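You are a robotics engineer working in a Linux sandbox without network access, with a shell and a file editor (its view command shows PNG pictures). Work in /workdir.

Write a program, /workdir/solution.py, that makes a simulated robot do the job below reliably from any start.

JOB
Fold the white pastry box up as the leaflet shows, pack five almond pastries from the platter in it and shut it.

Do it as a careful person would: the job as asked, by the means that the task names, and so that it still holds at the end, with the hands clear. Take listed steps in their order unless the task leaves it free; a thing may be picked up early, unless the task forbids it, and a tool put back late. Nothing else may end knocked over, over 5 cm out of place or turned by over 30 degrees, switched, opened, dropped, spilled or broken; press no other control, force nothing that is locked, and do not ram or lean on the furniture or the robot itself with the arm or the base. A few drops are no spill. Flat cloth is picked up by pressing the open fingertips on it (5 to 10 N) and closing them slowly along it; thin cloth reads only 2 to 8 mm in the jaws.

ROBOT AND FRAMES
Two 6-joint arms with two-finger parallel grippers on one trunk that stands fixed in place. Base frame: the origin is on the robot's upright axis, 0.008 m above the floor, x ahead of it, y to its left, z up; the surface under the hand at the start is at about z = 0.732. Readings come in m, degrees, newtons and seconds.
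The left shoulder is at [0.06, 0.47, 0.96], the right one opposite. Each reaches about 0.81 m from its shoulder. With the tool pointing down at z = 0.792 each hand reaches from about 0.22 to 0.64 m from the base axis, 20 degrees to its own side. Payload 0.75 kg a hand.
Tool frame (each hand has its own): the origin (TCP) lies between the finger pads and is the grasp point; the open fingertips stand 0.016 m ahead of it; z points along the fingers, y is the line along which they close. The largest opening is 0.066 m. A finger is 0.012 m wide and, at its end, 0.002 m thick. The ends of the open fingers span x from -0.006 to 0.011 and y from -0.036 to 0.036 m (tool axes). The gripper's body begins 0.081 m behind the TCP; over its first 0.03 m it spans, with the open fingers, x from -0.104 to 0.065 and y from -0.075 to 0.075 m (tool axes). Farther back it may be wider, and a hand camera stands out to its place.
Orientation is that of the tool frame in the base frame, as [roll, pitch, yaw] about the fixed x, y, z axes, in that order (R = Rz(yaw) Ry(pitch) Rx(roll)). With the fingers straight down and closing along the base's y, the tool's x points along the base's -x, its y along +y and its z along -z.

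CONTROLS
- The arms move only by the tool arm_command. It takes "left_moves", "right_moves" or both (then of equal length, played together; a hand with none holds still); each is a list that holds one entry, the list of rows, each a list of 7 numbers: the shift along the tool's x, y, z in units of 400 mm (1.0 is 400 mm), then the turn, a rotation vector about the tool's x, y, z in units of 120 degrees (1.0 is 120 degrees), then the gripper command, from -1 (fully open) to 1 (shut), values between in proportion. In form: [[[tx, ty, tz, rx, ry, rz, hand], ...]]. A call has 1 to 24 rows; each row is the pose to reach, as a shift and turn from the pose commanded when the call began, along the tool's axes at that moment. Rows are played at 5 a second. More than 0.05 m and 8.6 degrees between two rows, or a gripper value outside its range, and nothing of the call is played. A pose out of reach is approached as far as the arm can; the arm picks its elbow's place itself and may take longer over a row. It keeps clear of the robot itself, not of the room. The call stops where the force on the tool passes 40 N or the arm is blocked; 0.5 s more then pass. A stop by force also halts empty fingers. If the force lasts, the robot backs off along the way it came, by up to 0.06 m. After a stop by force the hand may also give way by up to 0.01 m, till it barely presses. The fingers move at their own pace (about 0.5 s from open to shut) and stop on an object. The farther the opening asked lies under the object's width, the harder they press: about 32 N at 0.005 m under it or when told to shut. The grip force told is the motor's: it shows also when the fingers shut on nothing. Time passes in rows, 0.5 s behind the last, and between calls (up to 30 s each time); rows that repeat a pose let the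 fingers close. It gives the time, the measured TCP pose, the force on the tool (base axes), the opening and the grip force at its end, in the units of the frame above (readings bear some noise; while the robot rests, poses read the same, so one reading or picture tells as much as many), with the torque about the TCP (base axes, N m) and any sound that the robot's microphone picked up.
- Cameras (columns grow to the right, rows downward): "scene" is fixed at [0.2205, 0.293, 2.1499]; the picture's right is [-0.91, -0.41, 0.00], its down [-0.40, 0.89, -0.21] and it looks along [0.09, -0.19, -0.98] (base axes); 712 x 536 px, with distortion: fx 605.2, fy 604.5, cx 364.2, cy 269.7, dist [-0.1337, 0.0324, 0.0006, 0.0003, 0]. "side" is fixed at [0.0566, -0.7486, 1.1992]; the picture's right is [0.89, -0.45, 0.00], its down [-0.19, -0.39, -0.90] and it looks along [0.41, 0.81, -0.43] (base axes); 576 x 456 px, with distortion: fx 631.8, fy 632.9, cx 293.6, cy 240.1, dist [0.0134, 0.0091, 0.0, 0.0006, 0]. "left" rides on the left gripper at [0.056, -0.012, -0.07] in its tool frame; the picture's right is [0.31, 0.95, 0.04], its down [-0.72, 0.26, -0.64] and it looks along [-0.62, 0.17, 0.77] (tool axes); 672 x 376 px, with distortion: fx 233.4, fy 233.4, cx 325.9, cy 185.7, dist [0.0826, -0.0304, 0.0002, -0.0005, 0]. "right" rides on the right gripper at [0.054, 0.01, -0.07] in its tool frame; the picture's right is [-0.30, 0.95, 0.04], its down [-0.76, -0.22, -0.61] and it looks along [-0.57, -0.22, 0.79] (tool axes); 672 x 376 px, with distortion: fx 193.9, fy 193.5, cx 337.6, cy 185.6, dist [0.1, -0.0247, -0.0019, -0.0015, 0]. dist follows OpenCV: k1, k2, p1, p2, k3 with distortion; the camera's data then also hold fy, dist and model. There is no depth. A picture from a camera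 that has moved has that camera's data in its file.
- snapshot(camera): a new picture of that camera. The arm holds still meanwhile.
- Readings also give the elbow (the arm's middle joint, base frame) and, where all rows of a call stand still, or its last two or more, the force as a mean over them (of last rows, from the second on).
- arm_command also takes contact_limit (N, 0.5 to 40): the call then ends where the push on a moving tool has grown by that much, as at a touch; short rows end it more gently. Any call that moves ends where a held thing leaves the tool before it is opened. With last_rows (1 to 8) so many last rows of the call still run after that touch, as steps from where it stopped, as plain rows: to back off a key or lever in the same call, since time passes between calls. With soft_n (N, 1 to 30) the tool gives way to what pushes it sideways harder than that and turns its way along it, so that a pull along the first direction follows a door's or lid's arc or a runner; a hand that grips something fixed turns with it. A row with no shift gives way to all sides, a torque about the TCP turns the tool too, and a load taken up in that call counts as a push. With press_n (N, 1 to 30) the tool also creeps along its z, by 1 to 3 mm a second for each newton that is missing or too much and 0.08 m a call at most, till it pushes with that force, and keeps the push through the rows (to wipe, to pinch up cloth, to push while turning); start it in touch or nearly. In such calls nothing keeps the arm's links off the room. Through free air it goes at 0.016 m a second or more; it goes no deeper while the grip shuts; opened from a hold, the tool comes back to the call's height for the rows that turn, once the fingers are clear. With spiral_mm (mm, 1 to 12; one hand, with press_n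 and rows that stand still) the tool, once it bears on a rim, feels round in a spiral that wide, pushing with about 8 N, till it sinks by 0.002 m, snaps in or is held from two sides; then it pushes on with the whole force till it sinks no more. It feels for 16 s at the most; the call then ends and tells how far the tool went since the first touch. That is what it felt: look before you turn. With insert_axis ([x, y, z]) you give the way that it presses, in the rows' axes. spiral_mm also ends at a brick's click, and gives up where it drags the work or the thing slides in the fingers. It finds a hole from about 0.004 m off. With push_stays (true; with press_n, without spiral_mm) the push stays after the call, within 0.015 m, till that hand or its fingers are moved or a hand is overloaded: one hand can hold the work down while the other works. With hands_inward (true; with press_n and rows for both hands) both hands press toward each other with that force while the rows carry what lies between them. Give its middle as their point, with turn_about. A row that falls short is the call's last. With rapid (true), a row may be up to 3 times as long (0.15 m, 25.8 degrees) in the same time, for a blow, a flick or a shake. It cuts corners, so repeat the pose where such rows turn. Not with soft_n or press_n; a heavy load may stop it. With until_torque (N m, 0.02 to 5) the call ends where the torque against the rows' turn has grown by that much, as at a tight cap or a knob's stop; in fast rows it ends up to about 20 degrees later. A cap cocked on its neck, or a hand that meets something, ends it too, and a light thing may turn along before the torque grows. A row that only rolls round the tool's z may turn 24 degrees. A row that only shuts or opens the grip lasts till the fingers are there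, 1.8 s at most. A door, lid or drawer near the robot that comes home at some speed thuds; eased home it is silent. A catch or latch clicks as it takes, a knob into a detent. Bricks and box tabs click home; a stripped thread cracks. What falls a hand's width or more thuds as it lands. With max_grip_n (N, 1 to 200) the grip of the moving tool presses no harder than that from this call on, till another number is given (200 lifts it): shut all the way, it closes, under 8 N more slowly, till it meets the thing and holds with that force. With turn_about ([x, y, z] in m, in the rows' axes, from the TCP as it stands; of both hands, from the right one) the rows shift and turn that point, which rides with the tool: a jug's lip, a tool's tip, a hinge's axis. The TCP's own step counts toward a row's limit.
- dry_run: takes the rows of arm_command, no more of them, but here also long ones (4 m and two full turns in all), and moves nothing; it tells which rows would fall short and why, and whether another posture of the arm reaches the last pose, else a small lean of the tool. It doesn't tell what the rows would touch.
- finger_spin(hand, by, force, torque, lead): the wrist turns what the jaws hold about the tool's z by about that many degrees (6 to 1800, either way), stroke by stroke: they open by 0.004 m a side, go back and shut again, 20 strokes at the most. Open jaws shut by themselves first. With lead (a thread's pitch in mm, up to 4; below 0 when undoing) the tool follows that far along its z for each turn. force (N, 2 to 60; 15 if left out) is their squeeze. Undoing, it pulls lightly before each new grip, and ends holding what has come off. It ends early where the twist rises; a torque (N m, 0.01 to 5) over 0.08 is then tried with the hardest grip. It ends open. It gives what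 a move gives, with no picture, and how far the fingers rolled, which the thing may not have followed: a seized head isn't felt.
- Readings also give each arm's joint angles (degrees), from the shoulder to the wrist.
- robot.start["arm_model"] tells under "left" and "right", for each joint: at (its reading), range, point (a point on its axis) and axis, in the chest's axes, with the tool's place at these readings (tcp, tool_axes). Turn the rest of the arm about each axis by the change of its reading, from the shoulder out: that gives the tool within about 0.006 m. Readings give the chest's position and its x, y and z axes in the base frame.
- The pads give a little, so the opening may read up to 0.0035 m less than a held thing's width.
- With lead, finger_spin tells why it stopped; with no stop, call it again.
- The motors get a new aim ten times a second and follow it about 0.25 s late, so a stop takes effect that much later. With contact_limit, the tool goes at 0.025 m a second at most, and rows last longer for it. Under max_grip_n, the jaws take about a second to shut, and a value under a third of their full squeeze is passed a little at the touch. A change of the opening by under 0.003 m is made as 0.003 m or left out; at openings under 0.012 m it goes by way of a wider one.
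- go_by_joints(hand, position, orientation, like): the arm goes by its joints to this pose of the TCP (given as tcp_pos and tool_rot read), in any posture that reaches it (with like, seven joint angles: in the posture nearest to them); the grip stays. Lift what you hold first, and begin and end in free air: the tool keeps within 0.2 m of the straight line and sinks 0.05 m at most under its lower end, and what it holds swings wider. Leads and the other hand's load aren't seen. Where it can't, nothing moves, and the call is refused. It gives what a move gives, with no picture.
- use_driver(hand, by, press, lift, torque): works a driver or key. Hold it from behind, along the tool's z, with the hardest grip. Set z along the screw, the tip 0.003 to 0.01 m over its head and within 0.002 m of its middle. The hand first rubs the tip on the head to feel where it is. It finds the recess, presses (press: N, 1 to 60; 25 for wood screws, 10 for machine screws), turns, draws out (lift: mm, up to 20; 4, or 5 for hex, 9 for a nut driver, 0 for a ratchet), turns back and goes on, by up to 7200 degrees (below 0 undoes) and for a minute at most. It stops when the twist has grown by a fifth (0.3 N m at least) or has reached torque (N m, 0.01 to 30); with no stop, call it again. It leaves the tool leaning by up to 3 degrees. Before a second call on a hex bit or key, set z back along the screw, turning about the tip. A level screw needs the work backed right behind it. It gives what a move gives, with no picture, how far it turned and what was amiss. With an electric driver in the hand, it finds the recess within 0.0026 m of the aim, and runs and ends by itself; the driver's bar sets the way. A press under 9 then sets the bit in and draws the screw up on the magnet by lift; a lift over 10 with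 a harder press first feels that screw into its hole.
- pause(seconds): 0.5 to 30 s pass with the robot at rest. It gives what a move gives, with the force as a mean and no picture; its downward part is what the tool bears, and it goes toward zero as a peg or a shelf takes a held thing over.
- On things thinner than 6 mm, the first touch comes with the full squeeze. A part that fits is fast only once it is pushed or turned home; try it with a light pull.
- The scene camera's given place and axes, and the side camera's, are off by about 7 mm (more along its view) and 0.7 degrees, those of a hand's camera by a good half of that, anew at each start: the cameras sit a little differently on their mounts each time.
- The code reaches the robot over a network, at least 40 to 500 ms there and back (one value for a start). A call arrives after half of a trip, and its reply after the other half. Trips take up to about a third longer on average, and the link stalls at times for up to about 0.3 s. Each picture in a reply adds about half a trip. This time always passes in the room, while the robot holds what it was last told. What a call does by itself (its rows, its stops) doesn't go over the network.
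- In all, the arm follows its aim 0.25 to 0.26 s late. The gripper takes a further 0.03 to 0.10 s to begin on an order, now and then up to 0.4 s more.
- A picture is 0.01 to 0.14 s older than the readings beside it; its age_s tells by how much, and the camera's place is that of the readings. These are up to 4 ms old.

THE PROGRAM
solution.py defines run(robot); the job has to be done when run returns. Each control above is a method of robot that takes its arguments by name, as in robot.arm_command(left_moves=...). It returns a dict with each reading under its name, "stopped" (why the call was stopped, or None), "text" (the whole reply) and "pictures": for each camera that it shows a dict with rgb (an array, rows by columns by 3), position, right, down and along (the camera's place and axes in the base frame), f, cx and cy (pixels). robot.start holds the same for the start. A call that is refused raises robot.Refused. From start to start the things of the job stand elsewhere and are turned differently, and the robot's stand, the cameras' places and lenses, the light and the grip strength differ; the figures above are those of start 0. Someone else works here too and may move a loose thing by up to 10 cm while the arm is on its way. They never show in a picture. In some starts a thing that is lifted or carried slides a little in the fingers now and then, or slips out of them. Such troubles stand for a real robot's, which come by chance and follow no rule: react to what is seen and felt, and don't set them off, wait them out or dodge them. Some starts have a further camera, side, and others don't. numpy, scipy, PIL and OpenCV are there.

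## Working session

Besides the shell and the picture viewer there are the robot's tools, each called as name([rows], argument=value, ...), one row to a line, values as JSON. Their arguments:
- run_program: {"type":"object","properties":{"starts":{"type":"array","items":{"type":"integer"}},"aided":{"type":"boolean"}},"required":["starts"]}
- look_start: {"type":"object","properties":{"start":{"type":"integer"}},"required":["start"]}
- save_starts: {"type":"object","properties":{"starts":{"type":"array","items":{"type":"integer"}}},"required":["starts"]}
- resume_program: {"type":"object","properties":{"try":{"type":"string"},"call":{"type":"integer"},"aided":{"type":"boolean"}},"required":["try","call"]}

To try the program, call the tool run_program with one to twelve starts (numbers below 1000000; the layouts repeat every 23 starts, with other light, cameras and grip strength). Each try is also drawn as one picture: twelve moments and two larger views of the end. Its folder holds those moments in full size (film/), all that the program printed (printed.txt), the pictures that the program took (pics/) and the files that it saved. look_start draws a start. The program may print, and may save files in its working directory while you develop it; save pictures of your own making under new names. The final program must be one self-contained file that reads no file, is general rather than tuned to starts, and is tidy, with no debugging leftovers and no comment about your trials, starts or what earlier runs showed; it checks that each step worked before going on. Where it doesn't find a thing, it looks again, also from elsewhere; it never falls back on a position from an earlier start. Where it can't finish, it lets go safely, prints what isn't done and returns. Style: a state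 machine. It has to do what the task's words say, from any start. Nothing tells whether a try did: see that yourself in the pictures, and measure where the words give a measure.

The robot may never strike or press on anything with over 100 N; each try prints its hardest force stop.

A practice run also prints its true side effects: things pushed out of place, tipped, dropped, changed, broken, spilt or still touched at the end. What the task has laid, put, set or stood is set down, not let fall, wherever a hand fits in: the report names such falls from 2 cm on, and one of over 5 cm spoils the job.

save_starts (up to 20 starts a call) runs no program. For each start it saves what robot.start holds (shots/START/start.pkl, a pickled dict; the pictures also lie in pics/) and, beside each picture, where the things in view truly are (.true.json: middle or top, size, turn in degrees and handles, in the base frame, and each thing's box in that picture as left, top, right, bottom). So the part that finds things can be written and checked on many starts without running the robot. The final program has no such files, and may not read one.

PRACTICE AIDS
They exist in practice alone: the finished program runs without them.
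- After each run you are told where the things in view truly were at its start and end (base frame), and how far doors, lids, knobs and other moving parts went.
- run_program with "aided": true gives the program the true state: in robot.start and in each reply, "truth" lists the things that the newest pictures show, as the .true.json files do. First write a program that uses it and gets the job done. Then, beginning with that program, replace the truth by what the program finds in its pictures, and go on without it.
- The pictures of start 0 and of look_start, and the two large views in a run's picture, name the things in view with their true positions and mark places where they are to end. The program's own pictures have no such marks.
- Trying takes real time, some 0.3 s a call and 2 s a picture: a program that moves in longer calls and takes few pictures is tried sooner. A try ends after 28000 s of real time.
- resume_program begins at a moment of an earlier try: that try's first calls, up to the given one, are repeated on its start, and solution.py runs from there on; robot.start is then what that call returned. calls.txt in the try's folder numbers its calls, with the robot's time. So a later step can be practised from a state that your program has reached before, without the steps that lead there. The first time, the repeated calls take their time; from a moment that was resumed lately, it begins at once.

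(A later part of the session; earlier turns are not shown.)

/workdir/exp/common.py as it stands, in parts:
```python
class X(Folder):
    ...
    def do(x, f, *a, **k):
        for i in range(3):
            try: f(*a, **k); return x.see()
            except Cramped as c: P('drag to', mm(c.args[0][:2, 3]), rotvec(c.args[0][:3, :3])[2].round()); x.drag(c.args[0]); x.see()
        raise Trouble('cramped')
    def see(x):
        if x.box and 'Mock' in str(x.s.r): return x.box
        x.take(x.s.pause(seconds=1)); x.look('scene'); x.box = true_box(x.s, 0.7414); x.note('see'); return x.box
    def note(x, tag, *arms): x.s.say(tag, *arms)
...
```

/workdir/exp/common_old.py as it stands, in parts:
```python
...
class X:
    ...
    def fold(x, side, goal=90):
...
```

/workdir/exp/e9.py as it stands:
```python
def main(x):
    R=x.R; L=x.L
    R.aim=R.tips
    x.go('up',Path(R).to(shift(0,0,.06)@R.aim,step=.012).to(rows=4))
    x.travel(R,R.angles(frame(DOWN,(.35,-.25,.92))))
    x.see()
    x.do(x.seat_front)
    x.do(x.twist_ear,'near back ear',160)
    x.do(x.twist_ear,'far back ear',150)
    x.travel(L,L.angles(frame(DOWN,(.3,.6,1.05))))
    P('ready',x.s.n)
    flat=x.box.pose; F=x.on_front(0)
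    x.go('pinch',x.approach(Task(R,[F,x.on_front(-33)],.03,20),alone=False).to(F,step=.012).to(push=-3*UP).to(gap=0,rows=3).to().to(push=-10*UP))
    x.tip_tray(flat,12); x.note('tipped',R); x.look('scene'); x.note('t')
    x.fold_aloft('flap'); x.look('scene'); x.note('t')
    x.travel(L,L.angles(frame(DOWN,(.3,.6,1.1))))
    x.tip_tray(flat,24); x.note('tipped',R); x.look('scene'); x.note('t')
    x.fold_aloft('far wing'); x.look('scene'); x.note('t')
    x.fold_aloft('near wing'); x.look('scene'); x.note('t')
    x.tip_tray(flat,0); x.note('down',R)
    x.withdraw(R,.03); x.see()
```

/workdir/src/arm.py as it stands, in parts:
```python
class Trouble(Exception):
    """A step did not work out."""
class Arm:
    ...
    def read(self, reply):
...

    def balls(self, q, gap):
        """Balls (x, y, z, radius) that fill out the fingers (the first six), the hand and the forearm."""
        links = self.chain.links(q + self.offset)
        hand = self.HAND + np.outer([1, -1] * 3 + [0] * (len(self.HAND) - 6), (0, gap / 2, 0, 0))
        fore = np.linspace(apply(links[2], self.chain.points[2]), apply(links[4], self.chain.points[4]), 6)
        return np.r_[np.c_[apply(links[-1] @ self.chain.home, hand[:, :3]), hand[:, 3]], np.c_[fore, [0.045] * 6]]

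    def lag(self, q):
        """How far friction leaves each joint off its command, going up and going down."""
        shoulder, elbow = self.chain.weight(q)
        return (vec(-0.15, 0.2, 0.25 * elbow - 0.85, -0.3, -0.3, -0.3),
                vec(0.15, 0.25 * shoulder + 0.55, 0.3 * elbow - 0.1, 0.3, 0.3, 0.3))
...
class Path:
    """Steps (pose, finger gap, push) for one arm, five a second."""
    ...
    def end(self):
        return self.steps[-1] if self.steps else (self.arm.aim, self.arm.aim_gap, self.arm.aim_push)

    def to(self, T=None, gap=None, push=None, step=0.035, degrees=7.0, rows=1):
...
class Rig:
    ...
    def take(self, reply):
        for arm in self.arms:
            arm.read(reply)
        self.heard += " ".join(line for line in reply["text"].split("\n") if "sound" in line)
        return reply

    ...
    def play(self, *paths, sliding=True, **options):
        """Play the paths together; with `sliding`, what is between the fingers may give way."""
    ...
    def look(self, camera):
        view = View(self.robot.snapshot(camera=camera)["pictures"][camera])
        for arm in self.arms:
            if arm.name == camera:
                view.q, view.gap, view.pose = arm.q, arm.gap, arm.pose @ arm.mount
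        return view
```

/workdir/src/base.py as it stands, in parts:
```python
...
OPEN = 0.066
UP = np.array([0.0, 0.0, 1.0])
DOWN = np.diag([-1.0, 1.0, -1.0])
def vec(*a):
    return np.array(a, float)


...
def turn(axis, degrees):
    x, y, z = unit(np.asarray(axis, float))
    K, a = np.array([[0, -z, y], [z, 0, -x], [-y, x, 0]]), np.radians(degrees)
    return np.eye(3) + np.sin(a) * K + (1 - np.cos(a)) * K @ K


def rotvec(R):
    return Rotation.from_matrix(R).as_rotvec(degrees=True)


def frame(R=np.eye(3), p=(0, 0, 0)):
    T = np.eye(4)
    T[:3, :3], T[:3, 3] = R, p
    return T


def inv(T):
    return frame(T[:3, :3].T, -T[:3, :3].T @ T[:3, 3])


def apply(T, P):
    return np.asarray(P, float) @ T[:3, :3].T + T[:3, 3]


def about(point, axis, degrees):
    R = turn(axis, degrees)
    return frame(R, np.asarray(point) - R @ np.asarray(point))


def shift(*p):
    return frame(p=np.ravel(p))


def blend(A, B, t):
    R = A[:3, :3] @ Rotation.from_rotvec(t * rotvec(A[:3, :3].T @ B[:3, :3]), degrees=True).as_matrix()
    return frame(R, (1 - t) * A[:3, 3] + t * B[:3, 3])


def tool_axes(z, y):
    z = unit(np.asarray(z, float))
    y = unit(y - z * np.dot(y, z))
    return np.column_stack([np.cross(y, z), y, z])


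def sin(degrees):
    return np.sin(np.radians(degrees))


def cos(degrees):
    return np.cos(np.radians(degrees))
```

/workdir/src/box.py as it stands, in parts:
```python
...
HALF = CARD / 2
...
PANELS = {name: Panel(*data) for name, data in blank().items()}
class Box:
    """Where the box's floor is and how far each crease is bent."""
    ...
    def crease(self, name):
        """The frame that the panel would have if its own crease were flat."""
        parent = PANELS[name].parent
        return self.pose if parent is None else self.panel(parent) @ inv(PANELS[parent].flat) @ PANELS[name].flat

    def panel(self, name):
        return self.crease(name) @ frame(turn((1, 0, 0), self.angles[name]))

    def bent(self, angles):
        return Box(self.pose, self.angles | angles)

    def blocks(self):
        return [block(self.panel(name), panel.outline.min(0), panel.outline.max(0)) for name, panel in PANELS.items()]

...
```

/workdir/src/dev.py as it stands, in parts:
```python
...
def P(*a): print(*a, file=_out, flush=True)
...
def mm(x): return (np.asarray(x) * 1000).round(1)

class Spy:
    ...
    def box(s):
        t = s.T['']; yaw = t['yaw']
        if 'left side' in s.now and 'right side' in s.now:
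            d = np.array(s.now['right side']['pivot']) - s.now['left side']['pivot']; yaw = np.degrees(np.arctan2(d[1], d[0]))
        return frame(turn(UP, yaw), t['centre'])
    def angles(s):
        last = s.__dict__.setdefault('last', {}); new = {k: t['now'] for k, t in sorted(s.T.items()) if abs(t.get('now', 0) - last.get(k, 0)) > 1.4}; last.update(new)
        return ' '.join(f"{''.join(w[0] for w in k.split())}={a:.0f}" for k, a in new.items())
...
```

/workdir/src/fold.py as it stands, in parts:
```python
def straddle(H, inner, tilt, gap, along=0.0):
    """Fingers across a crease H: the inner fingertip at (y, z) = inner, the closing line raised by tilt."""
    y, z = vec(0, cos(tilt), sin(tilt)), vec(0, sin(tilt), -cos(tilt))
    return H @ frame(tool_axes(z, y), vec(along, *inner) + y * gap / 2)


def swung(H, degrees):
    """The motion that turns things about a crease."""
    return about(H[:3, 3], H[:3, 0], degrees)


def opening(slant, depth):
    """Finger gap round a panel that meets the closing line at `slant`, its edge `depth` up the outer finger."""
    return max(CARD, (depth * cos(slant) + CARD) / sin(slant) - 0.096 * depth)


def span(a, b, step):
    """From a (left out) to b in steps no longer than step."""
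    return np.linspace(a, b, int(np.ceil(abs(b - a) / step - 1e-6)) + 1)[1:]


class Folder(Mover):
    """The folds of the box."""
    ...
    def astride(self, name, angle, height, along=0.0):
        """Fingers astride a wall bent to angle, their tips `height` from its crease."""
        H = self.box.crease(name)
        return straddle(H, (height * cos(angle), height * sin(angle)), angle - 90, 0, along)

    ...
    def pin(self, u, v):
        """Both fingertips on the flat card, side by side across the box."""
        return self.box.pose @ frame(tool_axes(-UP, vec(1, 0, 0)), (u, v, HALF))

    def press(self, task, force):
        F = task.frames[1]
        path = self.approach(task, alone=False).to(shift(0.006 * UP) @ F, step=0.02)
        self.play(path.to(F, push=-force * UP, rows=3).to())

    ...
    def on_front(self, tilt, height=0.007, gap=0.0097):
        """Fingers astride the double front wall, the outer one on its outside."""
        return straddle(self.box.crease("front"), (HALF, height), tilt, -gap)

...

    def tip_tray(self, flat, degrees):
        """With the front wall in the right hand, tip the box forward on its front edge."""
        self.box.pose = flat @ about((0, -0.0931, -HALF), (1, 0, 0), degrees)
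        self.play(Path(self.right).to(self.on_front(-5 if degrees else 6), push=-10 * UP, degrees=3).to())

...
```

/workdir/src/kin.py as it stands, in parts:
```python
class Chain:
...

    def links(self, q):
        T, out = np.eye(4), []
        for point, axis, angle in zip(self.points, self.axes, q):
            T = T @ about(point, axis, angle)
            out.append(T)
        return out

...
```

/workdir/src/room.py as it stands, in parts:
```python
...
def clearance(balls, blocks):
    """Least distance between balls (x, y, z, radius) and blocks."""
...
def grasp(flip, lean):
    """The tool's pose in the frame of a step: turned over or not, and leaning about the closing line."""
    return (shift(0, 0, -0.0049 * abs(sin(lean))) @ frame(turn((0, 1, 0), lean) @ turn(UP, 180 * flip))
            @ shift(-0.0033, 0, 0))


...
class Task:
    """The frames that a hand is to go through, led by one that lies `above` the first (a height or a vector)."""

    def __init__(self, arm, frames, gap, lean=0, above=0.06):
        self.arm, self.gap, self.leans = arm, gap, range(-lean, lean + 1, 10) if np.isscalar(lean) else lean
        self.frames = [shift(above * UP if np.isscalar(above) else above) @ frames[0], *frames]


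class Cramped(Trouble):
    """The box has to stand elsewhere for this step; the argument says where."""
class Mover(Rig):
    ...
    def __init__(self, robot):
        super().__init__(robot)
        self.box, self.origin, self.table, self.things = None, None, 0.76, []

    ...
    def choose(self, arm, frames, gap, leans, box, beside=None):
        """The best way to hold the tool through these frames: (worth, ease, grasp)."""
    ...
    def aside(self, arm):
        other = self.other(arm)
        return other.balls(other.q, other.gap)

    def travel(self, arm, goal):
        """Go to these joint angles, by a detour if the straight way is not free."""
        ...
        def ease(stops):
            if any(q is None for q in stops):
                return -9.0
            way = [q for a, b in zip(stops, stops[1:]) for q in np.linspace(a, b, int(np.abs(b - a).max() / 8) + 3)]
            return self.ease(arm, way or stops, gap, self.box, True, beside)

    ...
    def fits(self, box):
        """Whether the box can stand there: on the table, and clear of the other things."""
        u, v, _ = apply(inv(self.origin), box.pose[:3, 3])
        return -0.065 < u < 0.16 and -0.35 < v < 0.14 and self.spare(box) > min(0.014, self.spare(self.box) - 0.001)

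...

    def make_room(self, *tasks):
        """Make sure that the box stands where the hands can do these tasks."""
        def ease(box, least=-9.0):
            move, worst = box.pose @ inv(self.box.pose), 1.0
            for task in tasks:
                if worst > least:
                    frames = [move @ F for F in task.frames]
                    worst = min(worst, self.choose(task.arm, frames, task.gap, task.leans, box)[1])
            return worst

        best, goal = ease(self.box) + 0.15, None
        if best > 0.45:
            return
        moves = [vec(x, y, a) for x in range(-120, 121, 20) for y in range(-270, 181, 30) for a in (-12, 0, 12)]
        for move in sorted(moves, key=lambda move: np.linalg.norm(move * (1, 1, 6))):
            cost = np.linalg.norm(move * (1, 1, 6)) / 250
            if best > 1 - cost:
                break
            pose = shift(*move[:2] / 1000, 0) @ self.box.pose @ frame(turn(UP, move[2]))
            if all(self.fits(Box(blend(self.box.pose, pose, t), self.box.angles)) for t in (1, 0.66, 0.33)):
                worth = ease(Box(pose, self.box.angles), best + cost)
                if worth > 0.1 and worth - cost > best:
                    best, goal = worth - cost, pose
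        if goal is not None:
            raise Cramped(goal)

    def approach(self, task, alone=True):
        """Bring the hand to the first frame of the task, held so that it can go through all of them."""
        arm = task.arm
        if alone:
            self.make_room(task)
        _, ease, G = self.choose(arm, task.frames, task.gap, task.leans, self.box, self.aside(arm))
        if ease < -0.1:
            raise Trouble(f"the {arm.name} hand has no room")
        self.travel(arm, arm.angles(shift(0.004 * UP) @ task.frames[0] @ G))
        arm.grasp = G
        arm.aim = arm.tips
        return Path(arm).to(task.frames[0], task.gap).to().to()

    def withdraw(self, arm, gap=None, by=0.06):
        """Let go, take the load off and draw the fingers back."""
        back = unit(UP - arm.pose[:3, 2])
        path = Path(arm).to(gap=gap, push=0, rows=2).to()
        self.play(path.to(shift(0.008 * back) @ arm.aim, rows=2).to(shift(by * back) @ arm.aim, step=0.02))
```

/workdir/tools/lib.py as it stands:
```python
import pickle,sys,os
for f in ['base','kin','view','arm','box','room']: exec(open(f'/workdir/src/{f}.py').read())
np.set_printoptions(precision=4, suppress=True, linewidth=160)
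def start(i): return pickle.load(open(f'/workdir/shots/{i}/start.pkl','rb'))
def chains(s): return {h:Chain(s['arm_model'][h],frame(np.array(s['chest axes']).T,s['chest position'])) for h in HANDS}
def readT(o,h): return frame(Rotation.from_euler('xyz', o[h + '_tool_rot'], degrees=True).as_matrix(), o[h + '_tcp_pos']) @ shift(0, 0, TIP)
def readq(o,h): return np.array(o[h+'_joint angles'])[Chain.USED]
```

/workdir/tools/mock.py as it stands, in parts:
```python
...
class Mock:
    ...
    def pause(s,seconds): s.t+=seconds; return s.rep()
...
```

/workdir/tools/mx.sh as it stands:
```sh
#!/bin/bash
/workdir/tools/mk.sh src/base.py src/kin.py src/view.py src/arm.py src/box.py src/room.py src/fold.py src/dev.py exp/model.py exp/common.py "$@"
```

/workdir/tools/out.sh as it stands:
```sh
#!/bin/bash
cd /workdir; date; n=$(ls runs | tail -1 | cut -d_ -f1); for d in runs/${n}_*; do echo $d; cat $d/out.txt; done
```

```bash
cd /workdir && python3 - <<'E'
s=open('src/room.py').read()
a=s.index('    def make_room'); b=s.index('    def approach')
s=s[:a]+'''    def best_place(self, tasks, places):
        """Of the (cost, pose) places for the box, the one where the hands do these tasks best, or None."""
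        best, goal = -9.0, None
        for cost, pose in sorted(places, key=lambda place: place[0]):
            if best > 0.8 - cost:
                break
            if not all(self.fits(Box(blend(self.box.pose, pose, t), self.box.angles)) for t in (1, 0.66, 0.33)):
                continue
            move, worst = pose @ inv(self.box.pose), 0.8
            for task in tasks:
                if worst > max(0.1, best + cost):
                    frames = [move @ F for F in task.frames]
                    worst = min(worst, self.choose(task.arm, frames, task.gap, task.leans, Box(pose, self.box.angles))[1])
            if worst > max(0.1, best + cost):
                best, goal = worst - cost, pose
        return goal

    def make_room(self, *tasks):
        """Make sure that the box stands where the hands can do these tasks."""
        here = self.box.pose
        places = [(np.linalg.norm((x, y, 6 * a)) / 250, shift(x / 1000, y / 1000, 0) @ here @ frame(turn(UP, a)))
                  for x in range(-120, 121, 20) for y in range(-270, 181, 30) for a in (-12, 0, 12)]
        goal = self.best_place(tasks, [(-0.5, here)] + places)
        if goal is not None and not np.allclose(goal, here):
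            raise Cramped(goal)

'''+s[b:]
open('src/room.py','w').write(s)
s=open('src/fold.py').read()
a=s.index('    def tip_tray')
s=s[:a]+'''    def carry(self, pose):
        """With the front wall in the right hand, slide the box and tip it on its front edge."""
        self.box.pose = pose
        tilt = -5 if pose[2, 1] > 0.05 else 6
        self.play(Path(self.right).to(self.on_front(tilt), push=-9 * UP, step=0.008, degrees=3).to())

    def present(self, task, flat):
        """Hold the box tipped forward, where the left hand can do a task on its lid."""
        places = [(np.linalg.norm((x, y, 4 * a, 2 * tip)) / 250,
                   shift(x / 1000, y / 1000, 0) @ flat @ about(FOOT, UP, a) @ about(FOOT, (1, 0, 0), tip))
                  for x in range(-60, 61, 20) for y in (-30, 0, 30) for a in (-12, 0, 12) for tip in (10, 19, 28)]
        goal = self.best_place([task, Task(self.right, [self.on_front(-5)], 0.01, 0, 0)], places)
        if goal is None:
            raise Trouble("there is no room to fold the lid")
        P('present', mm(goal[:3, 3]), rotvec(goal[:3, :3]).round())
        self.carry(goal)

    def fold_aloft(self, name, flat, goal=140, hold=10):
        """Close the fingers round a panel of the raised lid and turn it over its crease."""
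        arm, angle, length = self.left, self.box.angles[name], PANELS[name].length
        along = apply(inv(self.box.crease(name)) @ self.box.panel("lid"), (0, 0.1, 0))[0]
        depth, slant = 0.031, 50
        first, last = angle - slant, goal - 87

        def holding(tilt, slant):
            a = tilt + slant
            edge = length * vec(cos(a), sin(a)) + HALF * vec(sin(a), -cos(a))
            return straddle(self.box.crease(name), edge + depth * vec(sin(tilt), -cos(tilt)), tilt, -opening(slant, depth), along)

        def plan():
            H = self.box.crease(name)
            wide = straddle(H, (0.002, 0.006), angle - 30, OPEN, along)
            return Task(arm, [wide, holding(first, slant), holding(first, 90), holding(last, 90)], OPEN, 40, 0.045 * H[:3, 2])

        self.present(plan(), flat); self.look('scene'); self.note('tipped', self.right)
        task = plan()
        path = self.approach(task, alone=False).to(task.frames[1], step=0.012).to(task.frames[2], opening(slant, depth), rows=5)
        self.play(path); self.note('astride', arm, self.right); path = Path(arm)
        for s in span(slant, 90, 3.5):
            path.to(holding(first, s), max(0, opening(s, depth) - 0.010))
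        self.play(path.to(gap=0, rows=2)); self.note('shut', arm, self.right); path = Path(arm)
        for tilt in span(first, last, 4.5):
            path.to(holding(tilt, 90))
        self.play(path); self.note('top', arm, self.right)
        self.take(self.robot.pause(seconds=hold))
        path = Path(arm)
        for tilt in span(last, 0.58 * goal - 90, 6):
            path.to(holding(tilt, 90))
        self.play(path.to(gap=0.03, rows=3).to().to(path.end[0] @ shift(0, 0, -0.055), step=0.015))
        self.box.angles[name] = 0.57 * goal
'''
s="FOOT = (0, -0.0931, -HALF)\n\n\n"+s
open('src/fold.py','w').write(s)
s=open('exp/e9.py').read()
a=s.index('    x.tip_tray(flat,12)')
s=s[:a]+'''    for name in ('far wing','near wing','flap'):
        t=time.time(); x.fold_aloft(name,flat); x.look('scene'); x.note('t %.0f'%(time.time()-t))
        x.travel(L,L.angles(frame(DOWN,(.3,.6,1.1))))
    x.carry(flat); x.note('down',R)
    x.withdraw(R,.03); x.see()
'''
open('exp/e9.py','w').write(s)
E
tools/mx.sh exp/e9.py; A='{"side":89,"ear":70,"front":90,"rim":90,"inner":90}' B=.398,.097 python3 tools/mock.py; cat /tmp/mock/out.txt | grep -v F0,0
```

```text
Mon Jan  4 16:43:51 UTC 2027
mock ok 49 calls 177 s
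  4 see B411,200,741 0/0 i=89 lbe=70 lfe=70 ls=89 rfe=70
ready 22
present [399.9  89.4 771.6] [19.  2. 12.]
 33 t 2  
present [398.1  85.4 784.9] [28.  0.  1.]
 43 t 1  
present [398.   95.3 757.5] [10.  0.  1.]
 53 t 0  
```

resume_program(try="049_start2", call=257, aided=true)

```text
start 2: the program ran to its end; ended at 836 s after 69 calls; force stops 0; side effects: none; picture: runs/050_start2/film.png
truly, at the start (base frame, m): white pastry box middle [0.411, 0.2, 0.741], turned 0.0 degrees; almond pastry middle [0.442, -0.242, 0.756], turned -24.0 degrees; white pastry box inside top [0.411, 0.201, 0.743], turned 0.0 degrees; almond pastry middle [0.414, -0.311, 0.756], turned 137.0 degrees; almond pastry middle [0.486, -0.195, 0.756], turned -28.0 degrees; almond pastry middle [0.548, -0.107, 0.756], turned -23.0 degrees; almond pastry middle [0.532, -0.158, 0.756], turned 157.0 degrees; white pastry box left front ear middle [0.274, 0.083, 0.741], turned to -0.0 degrees (shut 90.0, open 0.0); white pastry box front wall middle [0.41, 0.083, 0.741], turned to -0.0 degrees (shut 90.0, open 0.0); white pastry box wall top middle [0.41, 0.055, 0.741], turned to -0.0 degrees (shut 90.0, open 0.0); white pastry box left side middle [0.275, 0.201, 0.741], turned to 0.0 degrees (shut 90.0, open 0.0); white pastry box inner wall middle [0.41, 0.028, 0.741], turned to -0.0 degrees (shut 90.0, open 0.0); platter middle [0.49, -0.202, 0.745], turned 145.0 degrees; white pastry box left back ear middle [0.276, 0.316, 0.741], turned to 0.0 degrees (shut 90.0, open 0.0); white pastry box back wall middle [0.412, 0.316, 0.741], turned to -0.0 degrees (shut 90.0, open 0.0); white pastry box right front ear middle [0.546, 0.081, 0.741], turned to -0.0 degrees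 (shut 90.0, open 0.0)
truly, at the end (base frame, m): white pastry box middle [0.391, 0.091, 0.741], turned 1.0 degrees; almond pastry middle [0.442, -0.242, 0.756], turned -24.0 degrees; white pastry box inside top [0.391, 0.092, 0.743], turned 1.0 degrees; almond pastry middle [0.414, -0.311, 0.756], turned 137.0 degrees; almond pastry middle [0.486, -0.195, 0.756], turned -28.0 degrees; almond pastry middle [0.548, -0.107, 0.756], turned -23.0 degrees; almond pastry middle [0.532, -0.158, 0.756], turned 157.0 degrees; white pastry box wall top middle [0.393, 0.002, 0.791], turned to 88.4 degrees (shut 90.0, open 0.0); white pastry box inner wall middle [0.393, 0.006, 0.767], turned to 90.7 degrees (shut 90.0, open 0.0); white pastry box front wall middle [0.393, -0.001, 0.766], turned to 89.4 degrees (shut 90.0, open 0.0); white pastry box right side middle [0.502, 0.092, 0.766], turned to 91.5 degrees (shut 90.0, open 0.0); white pastry box left side middle [0.28, 0.089, 0.766], turned to 91.0 degrees (shut 90.0, open 0.0); white pastry box right back ear middle [0.473, 0.185, 0.765], turned to 79.4 degrees (shut 90.0, open 0.0); white pastry box left back ear middle [0.306, 0.181, 0.765], turned to 83.4 degrees (shut 90.0, open 0.0); white pastry box back wall middle [0.389, 0.207, 0.741], turned to -0.0 degrees (shut 90.0, open 0.0); platter middle [0.49, -0.202, 0.745], turned 145.0 degrees
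truly, parts that move: white pastry box left front ear turns from 90 (shut) to 0 (open) degrees: -0 at the start, -0 to -0 on the way, -0 at the end; white pastry box front wall turns from 90 (shut) to 0 (open) degrees: -0 at the start, -0 to 90.5 on the way, 89.4 at the end; white pastry box wall top turns from 90 (shut) to 0 (open) degrees: -0 at the start, -0 to 90.1 on the way, 88.4 at the end; white pastry box left side turns from 90 (shut) to 0 (open) degrees: 0 at the start, 0 to 91.1 on the way, 91 at the end; white pastry box inner wall turns from 90 (shut) to 0 (open) degrees: -0 at the start, -0 to 109.3 on the way, 90.7 at the end; white pastry box left back ear turns from 90 (shut) to 0 (open) degrees: 0 at the start, 0 to 152.7 on the way, 83.4 at the end; white pastry box back wall turns from 90 (shut) to 0 (open) degrees: -0 at the start, -2.4 to 2.3 on the way, -0 at the end; white pastry box right front ear turns from 90 (shut) to 0 (open) degrees: -0 at the start, -0 to -0 on the way, -0 at the end
```

```bash
cd /workdir && tools/out.sh
```

```text
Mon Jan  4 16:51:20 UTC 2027
runs/050_start2
  6 see B398,97,741 1/0 fw=90 iw=103 lbe=67 ls=89 rbe=68 rs=89 wt=76
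  7 up r2,-82,97 e0,0,-1 F0,0,-6 g30/0  
 10 see  
   ! 12 heard: click, click
 12 top l-2,-85,52 e-1,1,0 F-2,4,13 g60/0  iw=98 wt=81
 13 top l-2,-85,52 e-1,2,-1 F5,-6,21 g60/0  
 14 top l-1,-85,51 e-1,2,-2 F8,-10,33 g60/0  iw=89 wt=90
 17 see  
 20 twisted l-95,57,28 e0,2,-1 F3,-3,10 g2/23 B388,91,741 -3/0 lbe=153 ls=90
 25 see B387,91,741 -4/0 lbe=83
 27 twisted l91,61,26 e-3,3,-3 F-12,9,10 g2/23 B391,86,742 0/0 rbe=145 rs=92
 32 see B392,86,741 0/0 rbe=79
ready 33
 35 pinch r-2,-86,3 e-2,-1,-5 F2,4,8 g8/17 B391,83,741 0/0 
present [392.5 112.7 757.5] [10.  1. 12.]
 37 tipped r-1,-85,-10 e-4,-4,-6 F-11,-14,10 g9/18 B394,105,754 10/8 bw=-2
 39 astride l121,246,33 e1,1,-1 F-16,1,3 g28/0 r-2,-84,-11 e-4,-2,-6 F-4,-5,9 g9/18 B391,106,755 12/9 
 40 shut l121,243,47 e1,2,-3 F22,1,-6 g7/7 r-2,-83,-13 e-4,-2,-6 F-5,-4,10 g9/18 B391,106,757 12/10 rlw=25
 41 top l99,242,48 e-2,1,-1 F1,-1,5 g7/6 r-1,-85,-12 e-3,-2,-6 F-3,-3,8 g9/18 B391,107,756 12/9 rlw=128
 44 t 59 B392,107,757 11/10 rlw=77
present [371.5  74.7 784.9] [28. -0. -0.]
 47 tipped r-2,-74,-42 e0,-3,-5 F12,10,0 g9/18 B370,65,787 3/30 
 49 astride l-113,231,102 e-1,1,0 F-1,-1,4 g27/1 r-2,-75,-41 e0,-4,-5 F8,7,2 g9/17 B372,65,786 1/30 llw=3 l=-3
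 50 shut l-113,223,119 e-1,3,-2 F-4,4,-5 g2/23 r-3,-77,-39 e-1,-4,-5 F7,6,2 g9/18 B372,66,784 1/28 llw=36 l=1
 51 top l-102,222,121 e1,3,1 F-14,11,4 g2/23 r-3,-77,-39 e1,-5,-5 F7,4,3 g9/18 B375,65,784 0/27 llw=140 l=3
 54 t 58 B374,63,783 0/27 llw=83 l=-1
present [371.5  84.6 757.5] [10. -0. -0.]
 57 tipped r-3,-85,-11 e-1,-8,-6 F-9,-15,10 g9/18 B374,73,755 0/9 
 59 astride l-2,333,48 e0,1,0 F-7,-2,3 g27/0 r-3,-84,-11 e0,-8,-6 F-6,-12,9 g9/18  
 60 shut l-4,327,63 e-2,0,-2 F9,3,-7 g0/17 r-3,-85,-11 e0,-8,-6 F-8,-11,9 g9/18 B374,74,755 0/9 
 61 top l-3,310,61 e0,0,0 F-6,7,4 g0/17 r-3,-85,-11 e-1,-7,-6 F-6,-11,9 g9/18  
 64 t 54 B373,74,755 0/9 
 66 down r-3,-87,3 e-5,-1,-4 F-14,-18,8 g9/18 B388,84,741 1/0 bw=0 iw=91
 69 see B391,91,741 1/0 wt=88
```

```bash
cd /workdir
tail -1 runs/050_start2/calls.txt; ls runs/050_start2/film; python3 -c "
from PIL import Image
a=Image.open('runs/050_start2/film.png'); print(a.size)"
```

```text
326 836.1 s snapshot
00_542s.png
01_572s.png
02_633s.png
03_640s.png
04_655s.png
05_706s.png
06_719s.png
07_757s.png
08_790s.png
09_796s.png
10_836s.png
11_836s.png
(1280, 1000)
```

View /workdir/runs/050_start2/film.png

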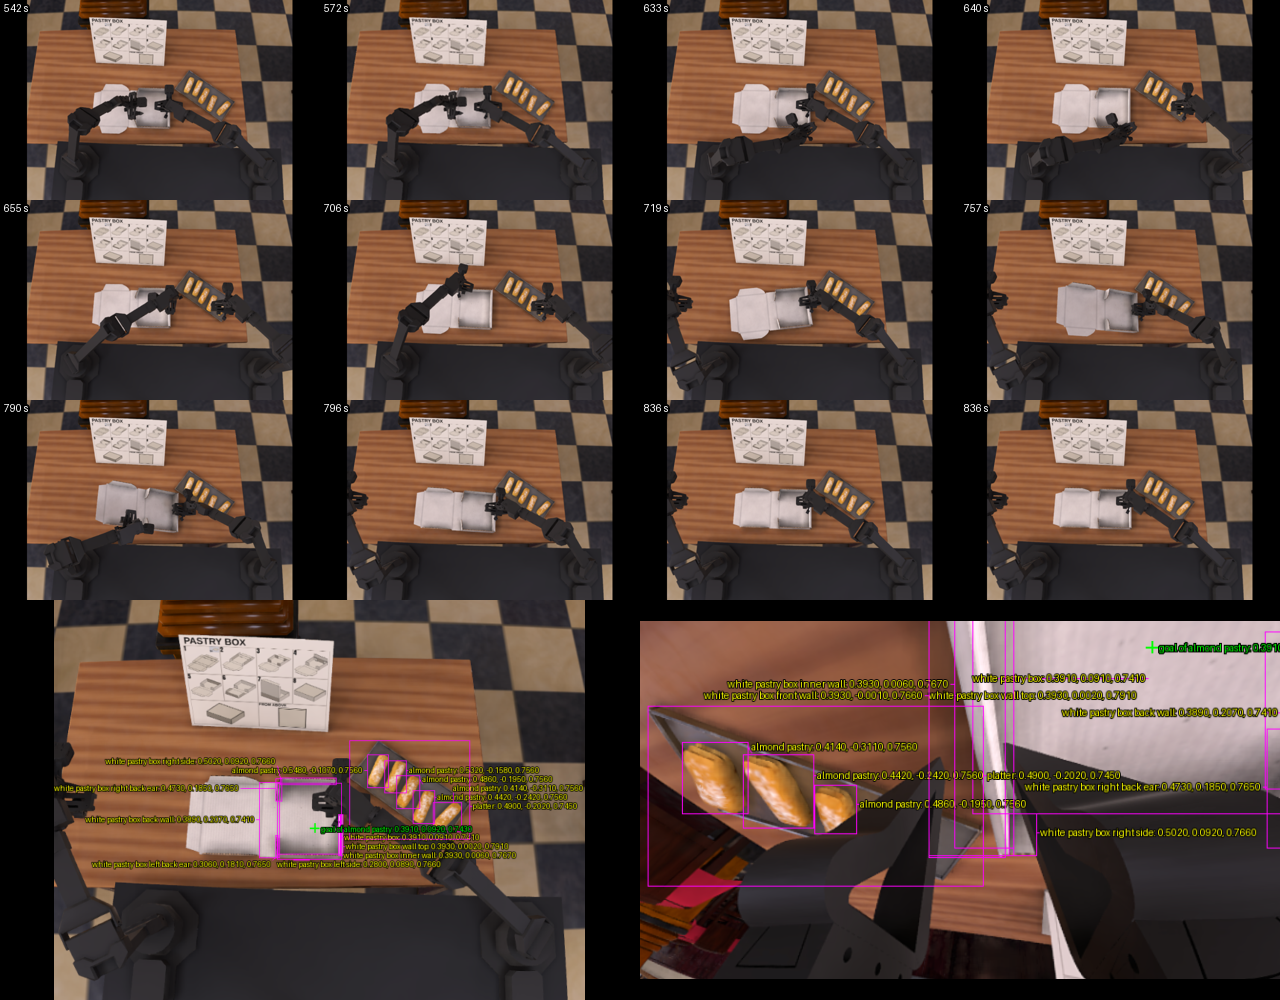

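```bash
cd /workdir && cat >> src/fold.py <<'E'

    def behind_lid(self, back, lid, reach=0.153, off=0.0):
        """Fingertips on the lid's outside, `reach` from its crease, with the back wall and the lid so bent."""
        point = apply(self.box.bent({"back": back, "lid": lid}).panel("lid"), (0, reach, -HALF - off))
        lean = np.interp(back + lid, (85, 170), (50, 22))
        axes = self.box.pose[:3, :3] @ turn((1, 0, 0), -lean) @ tool_axes(-UP, vec(1, 0, 0))
        return frame(axes, point) @ shift(0.0049 * np.interp(back + lid + lean, (170, 190), (1, -1)), 0, 0)

    def raise_lid(self):
        """The right hand pins the floor; the left lifts the lid by a wing, gets behind it and stands it up."""
        arm, box = self.left, self.box
        pinning = Task(self.right, [self.pin(0, 0.0)], 0.04, (30,), 0.06)
        H, options = box.crease("back"), []
        for wing in ("near wing", "far wing"):
            F = self.astride(wing, box.angles[wing], 0.010, apply(inv(box.crease(wing)) @ box.panel("lid"), (0, 0.1, 0))[0])
            options.append(Task(arm, [F, swung(H, 46 - box.angles["back"]) @ F], 0.03, 20, 0.05))
        lifting = max(options, key=lambda task: self.choose(arm, task.frames, task.gap, task.leans, box)[0])
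        self.make_room(pinning, lifting)
        self.press(pinning, 15)
        F, path = lifting.frames[1], self.approach(lifting, alone=False)
        path.to(F, step=0.015).to(gap=0, rows=3).to()
        for a in [*span(0, 46, 4), *[46] * 8, *span(46, 22, 4)]:
            path.to(swung(H, a) @ F)
        self.play(path); self.note('lifted', arm)
        self.withdraw(arm, 0.025, by=0.05)
        self.see()
        start = self.box.angles["back"]
        arc = [self.behind_lid(a, 0, off=0.020 * np.tan(np.radians(max(0, 55 - a)))) for a in span(start - 8, 88, 4)]
        arc += [self.behind_lid(90, a) for a in (4, 8, 12)]
        path = self.approach(Task(arm, arc, 0.04, 0, -0.04 * arc[0][:3, 2]), alone=False)
        for k, F in enumerate(arc):
            path.to(F, step=0.012)
            if k % 4 == 0: self.play(path); self.note('arc', arm); path = Path(arm)
        self.play(path.to()); self.note('up', arm)
        self.take(self.robot.pause(seconds=10))
        path = Path(arm)
        for a in span(95, 48, 5):
            path.to(self.behind_lid(a, 0))
        self.play(path.to(path.end[0] @ shift(0, 0, -0.05), step=0.02))
        self.withdraw(self.right)
        self.box.angles["back"] = 54

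    def before_front(self, v, height):
        """Fingertips side by side, coming from in front of the box."""
        return self.box.pose @ frame(turn((1, 0, 0), 45) @ tool_axes(-UP, vec(1, 0, 0)), (0, v, height)) @ shift(-0.0049, 0, 0)

    def shut_lid(self):
        """The left hand swings the lid over; the right backs the box and then tucks the flap in."""
        left, right, angles = self.left, self.right, self.box.angles
        stop, ready, tucked = self.before_front(-0.095, 0.036), self.before_front(-0.106, 0.074), self.before_front(-0.076, 0.072)
        arc = [self.behind_lid(a, angles["lid"], off=0.004) for a in span(angles["back"] - 12, 90, 4)]
        arc += [self.behind_lid(90, a, 0.153 - 0.012 * a / 90) for a in span(angles["lid"], 73, 4)]
        shut = self.behind_lid(90, 90, 0.141)
        swinging = Task(left, [*arc[::4], shut], 0.04, 0, -0.04 * arc[0][:3, 2])
        tucking = Task(right, [stop, ready, tucked], 0.04, 0, -0.03 * stop[:3, 2])
        self.make_room(swinging, tucking)
        self.play(self.approach(tucking, alone=False).to(stop, step=0.01))
        path = self.approach(swinging, alone=False)
        for k, F in enumerate(arc):
            path.to(F, step=0.012)
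            if k % 4 == 0: self.play(path); self.note('arc', left); path = Path(left)
        self.play(path.to()); self.note('over', left, right)
        self.play(Path(right).to(self.before_front(-0.106, 0.04)).to(ready, step=0.012).to(tucked, step=0.005).to()); self.note('tucked', left, right)
        self.play(Path(left).to(self.behind_lid(90, 80, 0.142), rows=6).to(),
                  Path(right).to(self.before_front(-0.079, 0.064), rows=6).to()); self.note('in', left, right)
        self.play(Path(right).to(self.before_front(-0.12, 0.085), step=0.012)); self.note('out', left, right)
        self.play(Path(left).to(shut, push=-6 * UP, rows=8).to(push=-14 * UP, rows=3).to(rows=5)); self.note('shut', left)
        self.take(self.robot.pause(seconds=15))
        self.withdraw(left)
        angles.update(back=90, lid=90)
E
cat > exp/e10.py <<'E'
def main(x):
    R=x.R; L=x.L
    for k,a in (('left lid wing',83),('right lid wing',77),('lid flap',83)): x.s.T.setdefault(k,dict(now=a))
    x.travel(L,L.angles(frame(DOWN,(.33,.36,.92)))); x.look('left'); x.see()
    x.do(x.raise_lid)
    P('raised',x.s.n)
    x.do(x.shut_lid)
    x.look('left'); x.note('l'); x.look('right'); x.note('r')
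    x.take(x.s.pause(seconds=20)); x.look('left'); x.note('l'); x.see()
E
tools/mx.sh exp/e10.py; A='{"side":89,"ear":80,"front":90,"rim":90,"inner":90,"wing":80,"flap":83}' B=.391,.091 python3 tools/mock.py; cat /tmp/mock/out.txt | grep -v F0,0
python3 - <<'E'
exec(open('/workdir/tools/lib.py').read())
print(tool_axes(-UP,vec(1,0,0)), turn((1,0,0),-50)@tool_axes(-UP,vec(1,0,0)))
E
```

```text
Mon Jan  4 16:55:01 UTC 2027
mock ok 10 calls 26 s
  4 see B411,200,741 0/0 i=89 lbe=80 lfe=80 ls=89 rfe=80
^^^^^^^
  File "/workdir/solution.py", line 1135, in main
    x.do(x.raise_lid)
    ~~~~^^^^^^^^^^^^^
  File "/workdir/solution.py", line 1119, in do
    try: f(*a, **k); return x.see()
         ~^^^^^^^^^
  File "/workdir/solution.py", line 1002, in raise_lid
    path = self.approach(Task(arm, arc, 0.04, 0, -0.04 * arc[0][:3, 2]), alone=False)
  File "/workdir/solution.py", line 616, in approach
    raise Trouble(f"the {arm.name} hand has no room")
<run_path>.Trouble: the left hand has no room

[[ 0.  1. -0.]
 [ 1.  0. -0.]
 [ 0.  0. -1.]] [[ 0.      1.      0.    ]
 [ 0.6428  0.     -0.766 ]
 [-0.766   0.     -0.6428]]
```

```bash
cd /workdir && python3 - <<'E'
s=open('src/fold.py').read()
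s=s.replace('''        self.see()
        start = self.box.angles["back"]''','''        box.angles["back"] = 18
        start = self.see().angles["back"]''')
open('src/fold.py','w').write(s)
E
tools/mx.sh exp/e10.py; A='{"side":89,"ear":80,"front":90,"rim":90,"inner":90,"wing":80,"flap":83}' B=.391,.091 python3 tools/mock.py; cat /tmp/mock/out.txt | grep -v F0,0
```

```text
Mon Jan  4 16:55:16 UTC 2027
mock ok 25 calls 67 s
  4 see B411,200,741 0/0 i=89 lbe=80 lfe=80 ls=89 rfe=80
raised 25

    try: main(X(robot))
         ~~~~^^^^^^^^^^
  File "/workdir/solution.py", line 1137, in main
    x.do(x.shut_lid)
    ~~~~^^^^^^^^^^^^
  File "/workdir/solution.py", line 1119, in do
    try: f(*a, **k); return x.see()
         ~^^^^^^^^^
  File "/workdir/solution.py", line 1030, in shut_lid
    path = self.approach(swinging, alone=False)
  File "/workdir/solution.py", line 616, in approach
    raise Trouble(f"the {arm.name} hand has no room")
<run_path>.Trouble: the left hand has no room
```

```bash
cd /workdir && python3 - <<'E'
s=open('src/room.py').read()
s=s.replace('''    def __init__(self, arm, frames, gap, lean=0, above=0.06):
        self.arm, self.gap, self.leans = arm, gap, range''','''    def __init__(self, arm, frames, gap, lean=0, above=0.06, solid=True):
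        self.solid = solid
        self.arm, self.gap, self.leans = arm, gap, range''')
s=s.replace("task.leans, Box(pose, self.box.angles))[1])","task.leans, task.solid and Box(pose, self.box.angles))[1])")
s=s.replace("task.leans, self.box, self.aside(arm))","task.leans, task.solid and self.box, self.aside(arm))")
open('src/room.py','w').write(s)
s=open('src/fold.py').read()
s=s.replace("swinging = Task(left, [*arc[::4], shut], 0.04, 0, -0.04 * arc[0][:3, 2])","swinging = Task(left, [*arc[::4], shut], 0.04, 0, -0.04 * arc[0][:3, 2], False)")
open('src/fold.py','w').write(s)
E
tools/mx.sh exp/e10.py; A='{"side":89,"ear":80,"front":90,"rim":90,"inner":90,"wing":80,"flap":83}' B=.391,.091 python3 tools/mock.py; cat /tmp/mock/out.txt | grep -v F0,0
```

```text
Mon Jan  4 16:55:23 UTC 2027
mock ok 42 calls 136 s
  4 see B411,200,741 0/0 i=89 lbe=80 lfe=80 ls=89 rfe=80
raised 25
 44 l  
 45 r  
 47 l  
```

resume_program(try="050_start2", call=326, aided=true)

```text
start 2: the program ran to its end; ended at 926 s after 37 calls; force stops 0; side effects: none; picture: runs/051_start2/film.png
truly, at the start (base frame, m): white pastry box middle [0.411, 0.2, 0.741], turned 0.0 degrees; almond pastry middle [0.442, -0.242, 0.756], turned -24.0 degrees; white pastry box inside top [0.411, 0.201, 0.743], turned 0.0 degrees; almond pastry middle [0.414, -0.311, 0.756], turned 137.0 degrees; almond pastry middle [0.486, -0.195, 0.756], turned -28.0 degrees; almond pastry middle [0.548, -0.107, 0.756], turned -23.0 degrees; almond pastry middle [0.532, -0.158, 0.756], turned 157.0 degrees; white pastry box left front ear middle [0.274, 0.083, 0.741], turned to -0.0 degrees (shut 90.0, open 0.0); white pastry box front wall middle [0.41, 0.083, 0.741], turned to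 -0.0 degrees (shut 90.0, open 0.0); white pastry box wall top middle [0.41, 0.055, 0.741], turned to -0.0 degrees (shut 90.0, open 0.0); white pastry box left side middle [0.275, 0.201, 0.741], turned to 0.0 degrees (shut 90.0, open 0.0); white pastry box inner wall middle [0.41, 0.028, 0.741], turned to -0.0 degrees (shut 90.0, open 0.0); platter middle [0.49, -0.202, 0.745], turned 145.0 degrees; white pastry box left back ear middle [0.276, 0.316, 0.741], turned to 0.0 degrees (shut 90.0, open 0.0); white pastry box back wall middle [0.412, 0.316, 0.741], turned to -0.0 degrees (shut 90.0, open 0.0); white pastry box right front ear middle [0.546, 0.081, 0.741], turned to -0.0 degrees (shut 90.0, open 0.0)
truly, at the end (base frame, m): white pastry box middle [0.392, 0.091, 0.741], turned 1.0 degrees; almond pastry middle [0.442, -0.242, 0.756], turned -24.0 degrees; white pastry box inside top [0.391, 0.093, 0.743], turned 1.0 degrees; almond pastry middle [0.414, -0.311, 0.756], turned 137.0 degrees; almond pastry middle [0.486, -0.195, 0.756], turned -28.0 degrees; almond pastry middle [0.548, -0.107, 0.756], turned -23.0 degrees; almond pastry middle [0.532, -0.158, 0.756], turned 157.0 degrees; white pastry box wall top middle [0.393, 0.003, 0.791], turned to 86.6 degrees (shut 90.0, open 0.0); white pastry box front wall middle [0.393, -0.001, 0.766], turned to 89.4 degrees (shut 90.0, open 0.0); white pastry box inner wall middle [0.393, 0.007, 0.767], turned to 92.5 degrees (shut 90.0, open 0.0); white pastry box right front ear middle [0.476, 0.004, 0.766], turned to 89.6 degrees (shut 90.0, open 0.0); white pastry box right side middle [0.503, 0.093, 0.766], turned to 89.0 degrees (shut 90.0, open 0.0); white pastry box left side middle [0.28, 0.089, 0.766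], turned to 89.7 degrees (shut 90.0, open 0.0); white pastry box lid flap middle [0.385, 0.424, 0.76], turned to 0.9 degrees (shut 90.0, open 0.0); white pastry box lid middle [0.387, 0.318, 0.752], turned to -2.0 degrees (shut 90.0, open 0.0); white pastry box left lid wing middle [0.278, 0.318, 0.772], turned to 82.8 degrees (shut 90.0, open 0.0)
truly, parts that move: white pastry box left front ear turns from 90 (shut) to 0 (open) degrees: -0 at the start, -0 to -0 on the way, -0 at the end; white pastry box front wall turns from 90 (shut) to 0 (open) degrees: -0 at the start, -0 to 90.5 on the way, 89.4 at the end; white pastry box wall top turns from 90 (shut) to 0 (open) degrees: -0 at the start, -0 to 90.1 on the way, 86.6 at the end; white pastry box left side turns from 90 (shut) to 0 (open) degrees: 0 at the start, 0 to 91.1 on the way, 89.7 at the end; white pastry box inner wall turns from 90 (shut) to 0 (open) degrees: -0 at the start, -0 to 102.6 on the way, 92.5 at the end; white pastry box left back ear turns from 90 (shut) to 0 (open) degrees: 0 at the start, 0 to 152.7 on the way, 85.7 at the end; white pastry box back wall turns from 90 (shut) to 0 (open) degrees: -0 at the start, -2.4 to 38.2 on the way, 6 at the end; white pastry box right front ear turns from 90 (shut) to 0 (open) degrees: -0 at the start, -0 to 89.9 on the way, 89.6 at the end
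```

```bash
cd /workdir && tools/out.sh
```

```text
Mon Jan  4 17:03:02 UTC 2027
runs/051_start2
  6 see B391,91,741 1/0 fw=89 iw=91 lbe=83 ls=91 rbe=79 rfe=90 rs=92 wt=88
 10 see  llw=83 lf=83 rlw=77
 15 lifted l110,224,65 e0,-1,-1 F16,-7,-2 g2/24  bw=19 iw=92 l=7 rs=89 wt=87
 18 see  bw=12 rbe=85
 22 arc l2,297,6 e1,-1,6 F3,3,15 g40/0  bw=3 lbe=86 l=-4 lf=1
 23 arc l-3,286,61 e-3,0,-1 F7,2,-8 g40/0  bw=6 l=-2
 24 arc l-3,259,113 e-3,1,-2 F2,-1,-8 g40/0  
 25 arc l1,217,157 e1,1,-1 F0,1,-6 g40/0  
 26 arc l1,169,183 e0,0,-1 F1,1,-6 g40/0  
 27 arc l1,117,199 e1,1,1 F-8,4,1 g40/0  
 28 arc l2,66,197 e1,1,1 F-9,5,1 g40/0  
 29 up l2,65,197 e1,0,1 F-8,5,0 g40/0  
 34 see B392,91,741 1/0 
raised 34
ile "solution.py", line 1130, in run
    try: main(X(robot))
         ~~~~^^^^^^^^^^
  File "solution.py", line 1138, in main
    x.do(x.shut_lid)
    ~~~~^^^^^^^^^^^^
  File "solution.py", line 1120, in do
    try: f(*a, **k); return x.see()
         ~^^^^^^^^^
  File "solution.py", line 1031, in shut_lid
    path = self.approach(swinging, alone=False)
  File "solution.py", line 617, in approach
    raise Trouble(f"the {arm.name} hand has no room")
<run_path>.Trouble: the left hand has no room
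```

```bash
cd /workdir && python3 -c "
from PIL import Image
a=Image.open('runs/051_start2/film.png').crop((0,200,1280,600)); a.save('/tmp/o.png')"; sed -n '340,350p' runs/051_start2/calls.txt; ls runs/051_start2/film
```

```text
340 860.4 s arm_command
341 864.0 s arm_command
342 867.0 s arm_command
343 868.9 s pause
344 869.3 s snapshot
345 870.9 s go_by_joints
346 875.4 s go_by_joints
347 876.7 s go_by_joints
348 879.1 s arm_command
349 881.5 s arm_command
350 884.0 s arm_command
00_626s.png
01_664s.png
02_701s.png
03_745s.png
04_784s.png
05_826s.png
06_836s.png
07_842s.png
08_847s.png
09_869s.png
10_914s.png
11_926s.png
```

View /tmp/o.png

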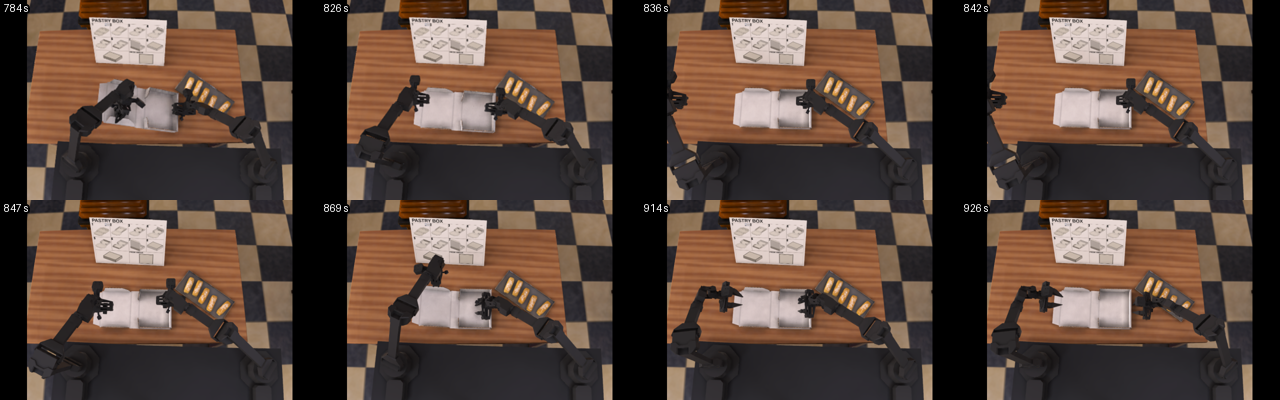

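```bash
cd /workdir && python3 - <<'E'
s=open('src/base.py').read()
s=s.replace('''    K, a = np.array([[0, -z, y], [z, 0, -x], [-y, x, 0]]), np.radians(degrees)
''','''    K, a = np.array([[0, -z, y], [z, 0, -x], [-y, x, 0]]), np.radians(degrees)[..., None, None]
''')
s=s.replace('''    T = np.eye(4)
    T[:3, :3], T[:3, 3] = R, p
    return T''','''    T = np.zeros((*R.shape[:-2], 4, 4))
    T[..., :3, :3], T[..., :3, 3], T[..., 3, 3] = R, p, 1
    return T''')
open('src/base.py','w').write(s)
s=open('src/kin.py').read()
s=s.replace('''    def links(self, q):
        T, out = np.eye(4), []
        for point, axis, angle in zip(self.points, self.axes, q):''','''    def links(self, q):
        """How each link has moved from the zero posture, for one posture or many."""
        T, out = np.eye(4), []
        for point, axis, angle in zip(self.points, self.axes, np.transpose(q)):''')
open('src/kin.py','w').write(s)
s=open('src/arm.py').read()
a=s.index('    def balls'); b=s.index('    def lag')
s=s[:a]+'''    def balls(self, q, gap):
        """Balls (x, y, z, radius) that fill out the fingers (the first six), the hand and the forearm."""
        links = self.chain.links(np.asarray(q) + self.offset)
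        hand = self.HAND + np.outer([1, -1] * 3 + [0] * (len(self.HAND) - 6), (0, gap / 2, 0, 0))
        parts = ((links[5] @ self.chain.home, hand),
                 (links[2], np.c_[np.linspace(self.chain.points[2], self.chain.points[4], 6), [0.045] * 6]))
        centres = np.concatenate([P[:, :3] @ T[..., :3, :3].swapaxes(-1, -2) + T[..., None, :3, 3] for T, P in parts], -2)
        radii = np.concatenate([P[:, 3:] for _, P in parts])
        return np.concatenate([centres, np.broadcast_to(radii, (*centres.shape[:-1], 1))], -1)

'''+s[b:]
s=s.replace('''if "sound" in line''','''if line.startswith("heard")''')
open('src/arm.py','w').write(s)
E
cat > /tmp/t.py <<'E'
exec(open('/workdir/tools/lib.py').read()); exec(open('/workdir/src/fold.py').read())
class Rb: start=start(2)
x=Folder(Rb); x.table=.7399; L=x.left
A={n:a for n in PANELS for k,a in dict(side=89,ear=86,front=90,rim=90,inner=90,wing=80,flap=83,lid=7,back=12).items() if n.endswith(k)}
x.box=Box(frame(turn(UP,1),(.391,.091,.7414)),A)
F=x.astride('far wing',77,.06); 
for fl in (0,1):
  L.q=L.angles(F@grasp(fl,0))
  G=x.behind_lid(8,0,off=.021)@shift(0,0,-.04)
  for f2 in (0,1):
    def jump(arm,q):
        W=np.linspace(arm.q,q,200); print('  clear mm',round(1000*clearance(arm.balls(W,.025).reshape(-1,4),x.box.blocks()))); arm.q=q
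    x.jump=jump; L.q=L.angles(F@grasp(fl,0)); L.gap=L.aim_gap=.025; print(fl,f2)
    try: x.travel(L,L.angles(G@grasp(f2,0)))
    except Trouble as e: print(e)
E
python3 /tmp/t.py; sed -i 's|way = \[q for a, b in zip(stops, stops\[1:\]) for q in np.linspace(a, b, int(np.abs(b - a).max() / 8) + 3)\]|way = [q for a, b in zip(stops, stops[1:]) for q in np.linspace(a, b, int(np.abs(b - a).max() / 1.5) + 3)]|' src/room.py; echo; python3 /tmp/t.py
```

```text
0 0
  clear mm 21
  clear mm 34
  clear mm 24
0 1
  clear mm 21
  clear mm 37
  clear mm 24
1 0
  clear mm 21
  clear mm 35
  clear mm 24
1 1
  clear mm 21
  clear mm 33
  clear mm 24

0 0
  clear mm 21
  clear mm 34
  clear mm 24
0 1
  clear mm 21
  clear mm 37
  clear mm 24
1 0
  clear mm 21
  clear mm 35
  clear mm 24
1 1
  clear mm 21
  clear mm 33
  clear mm 24
```

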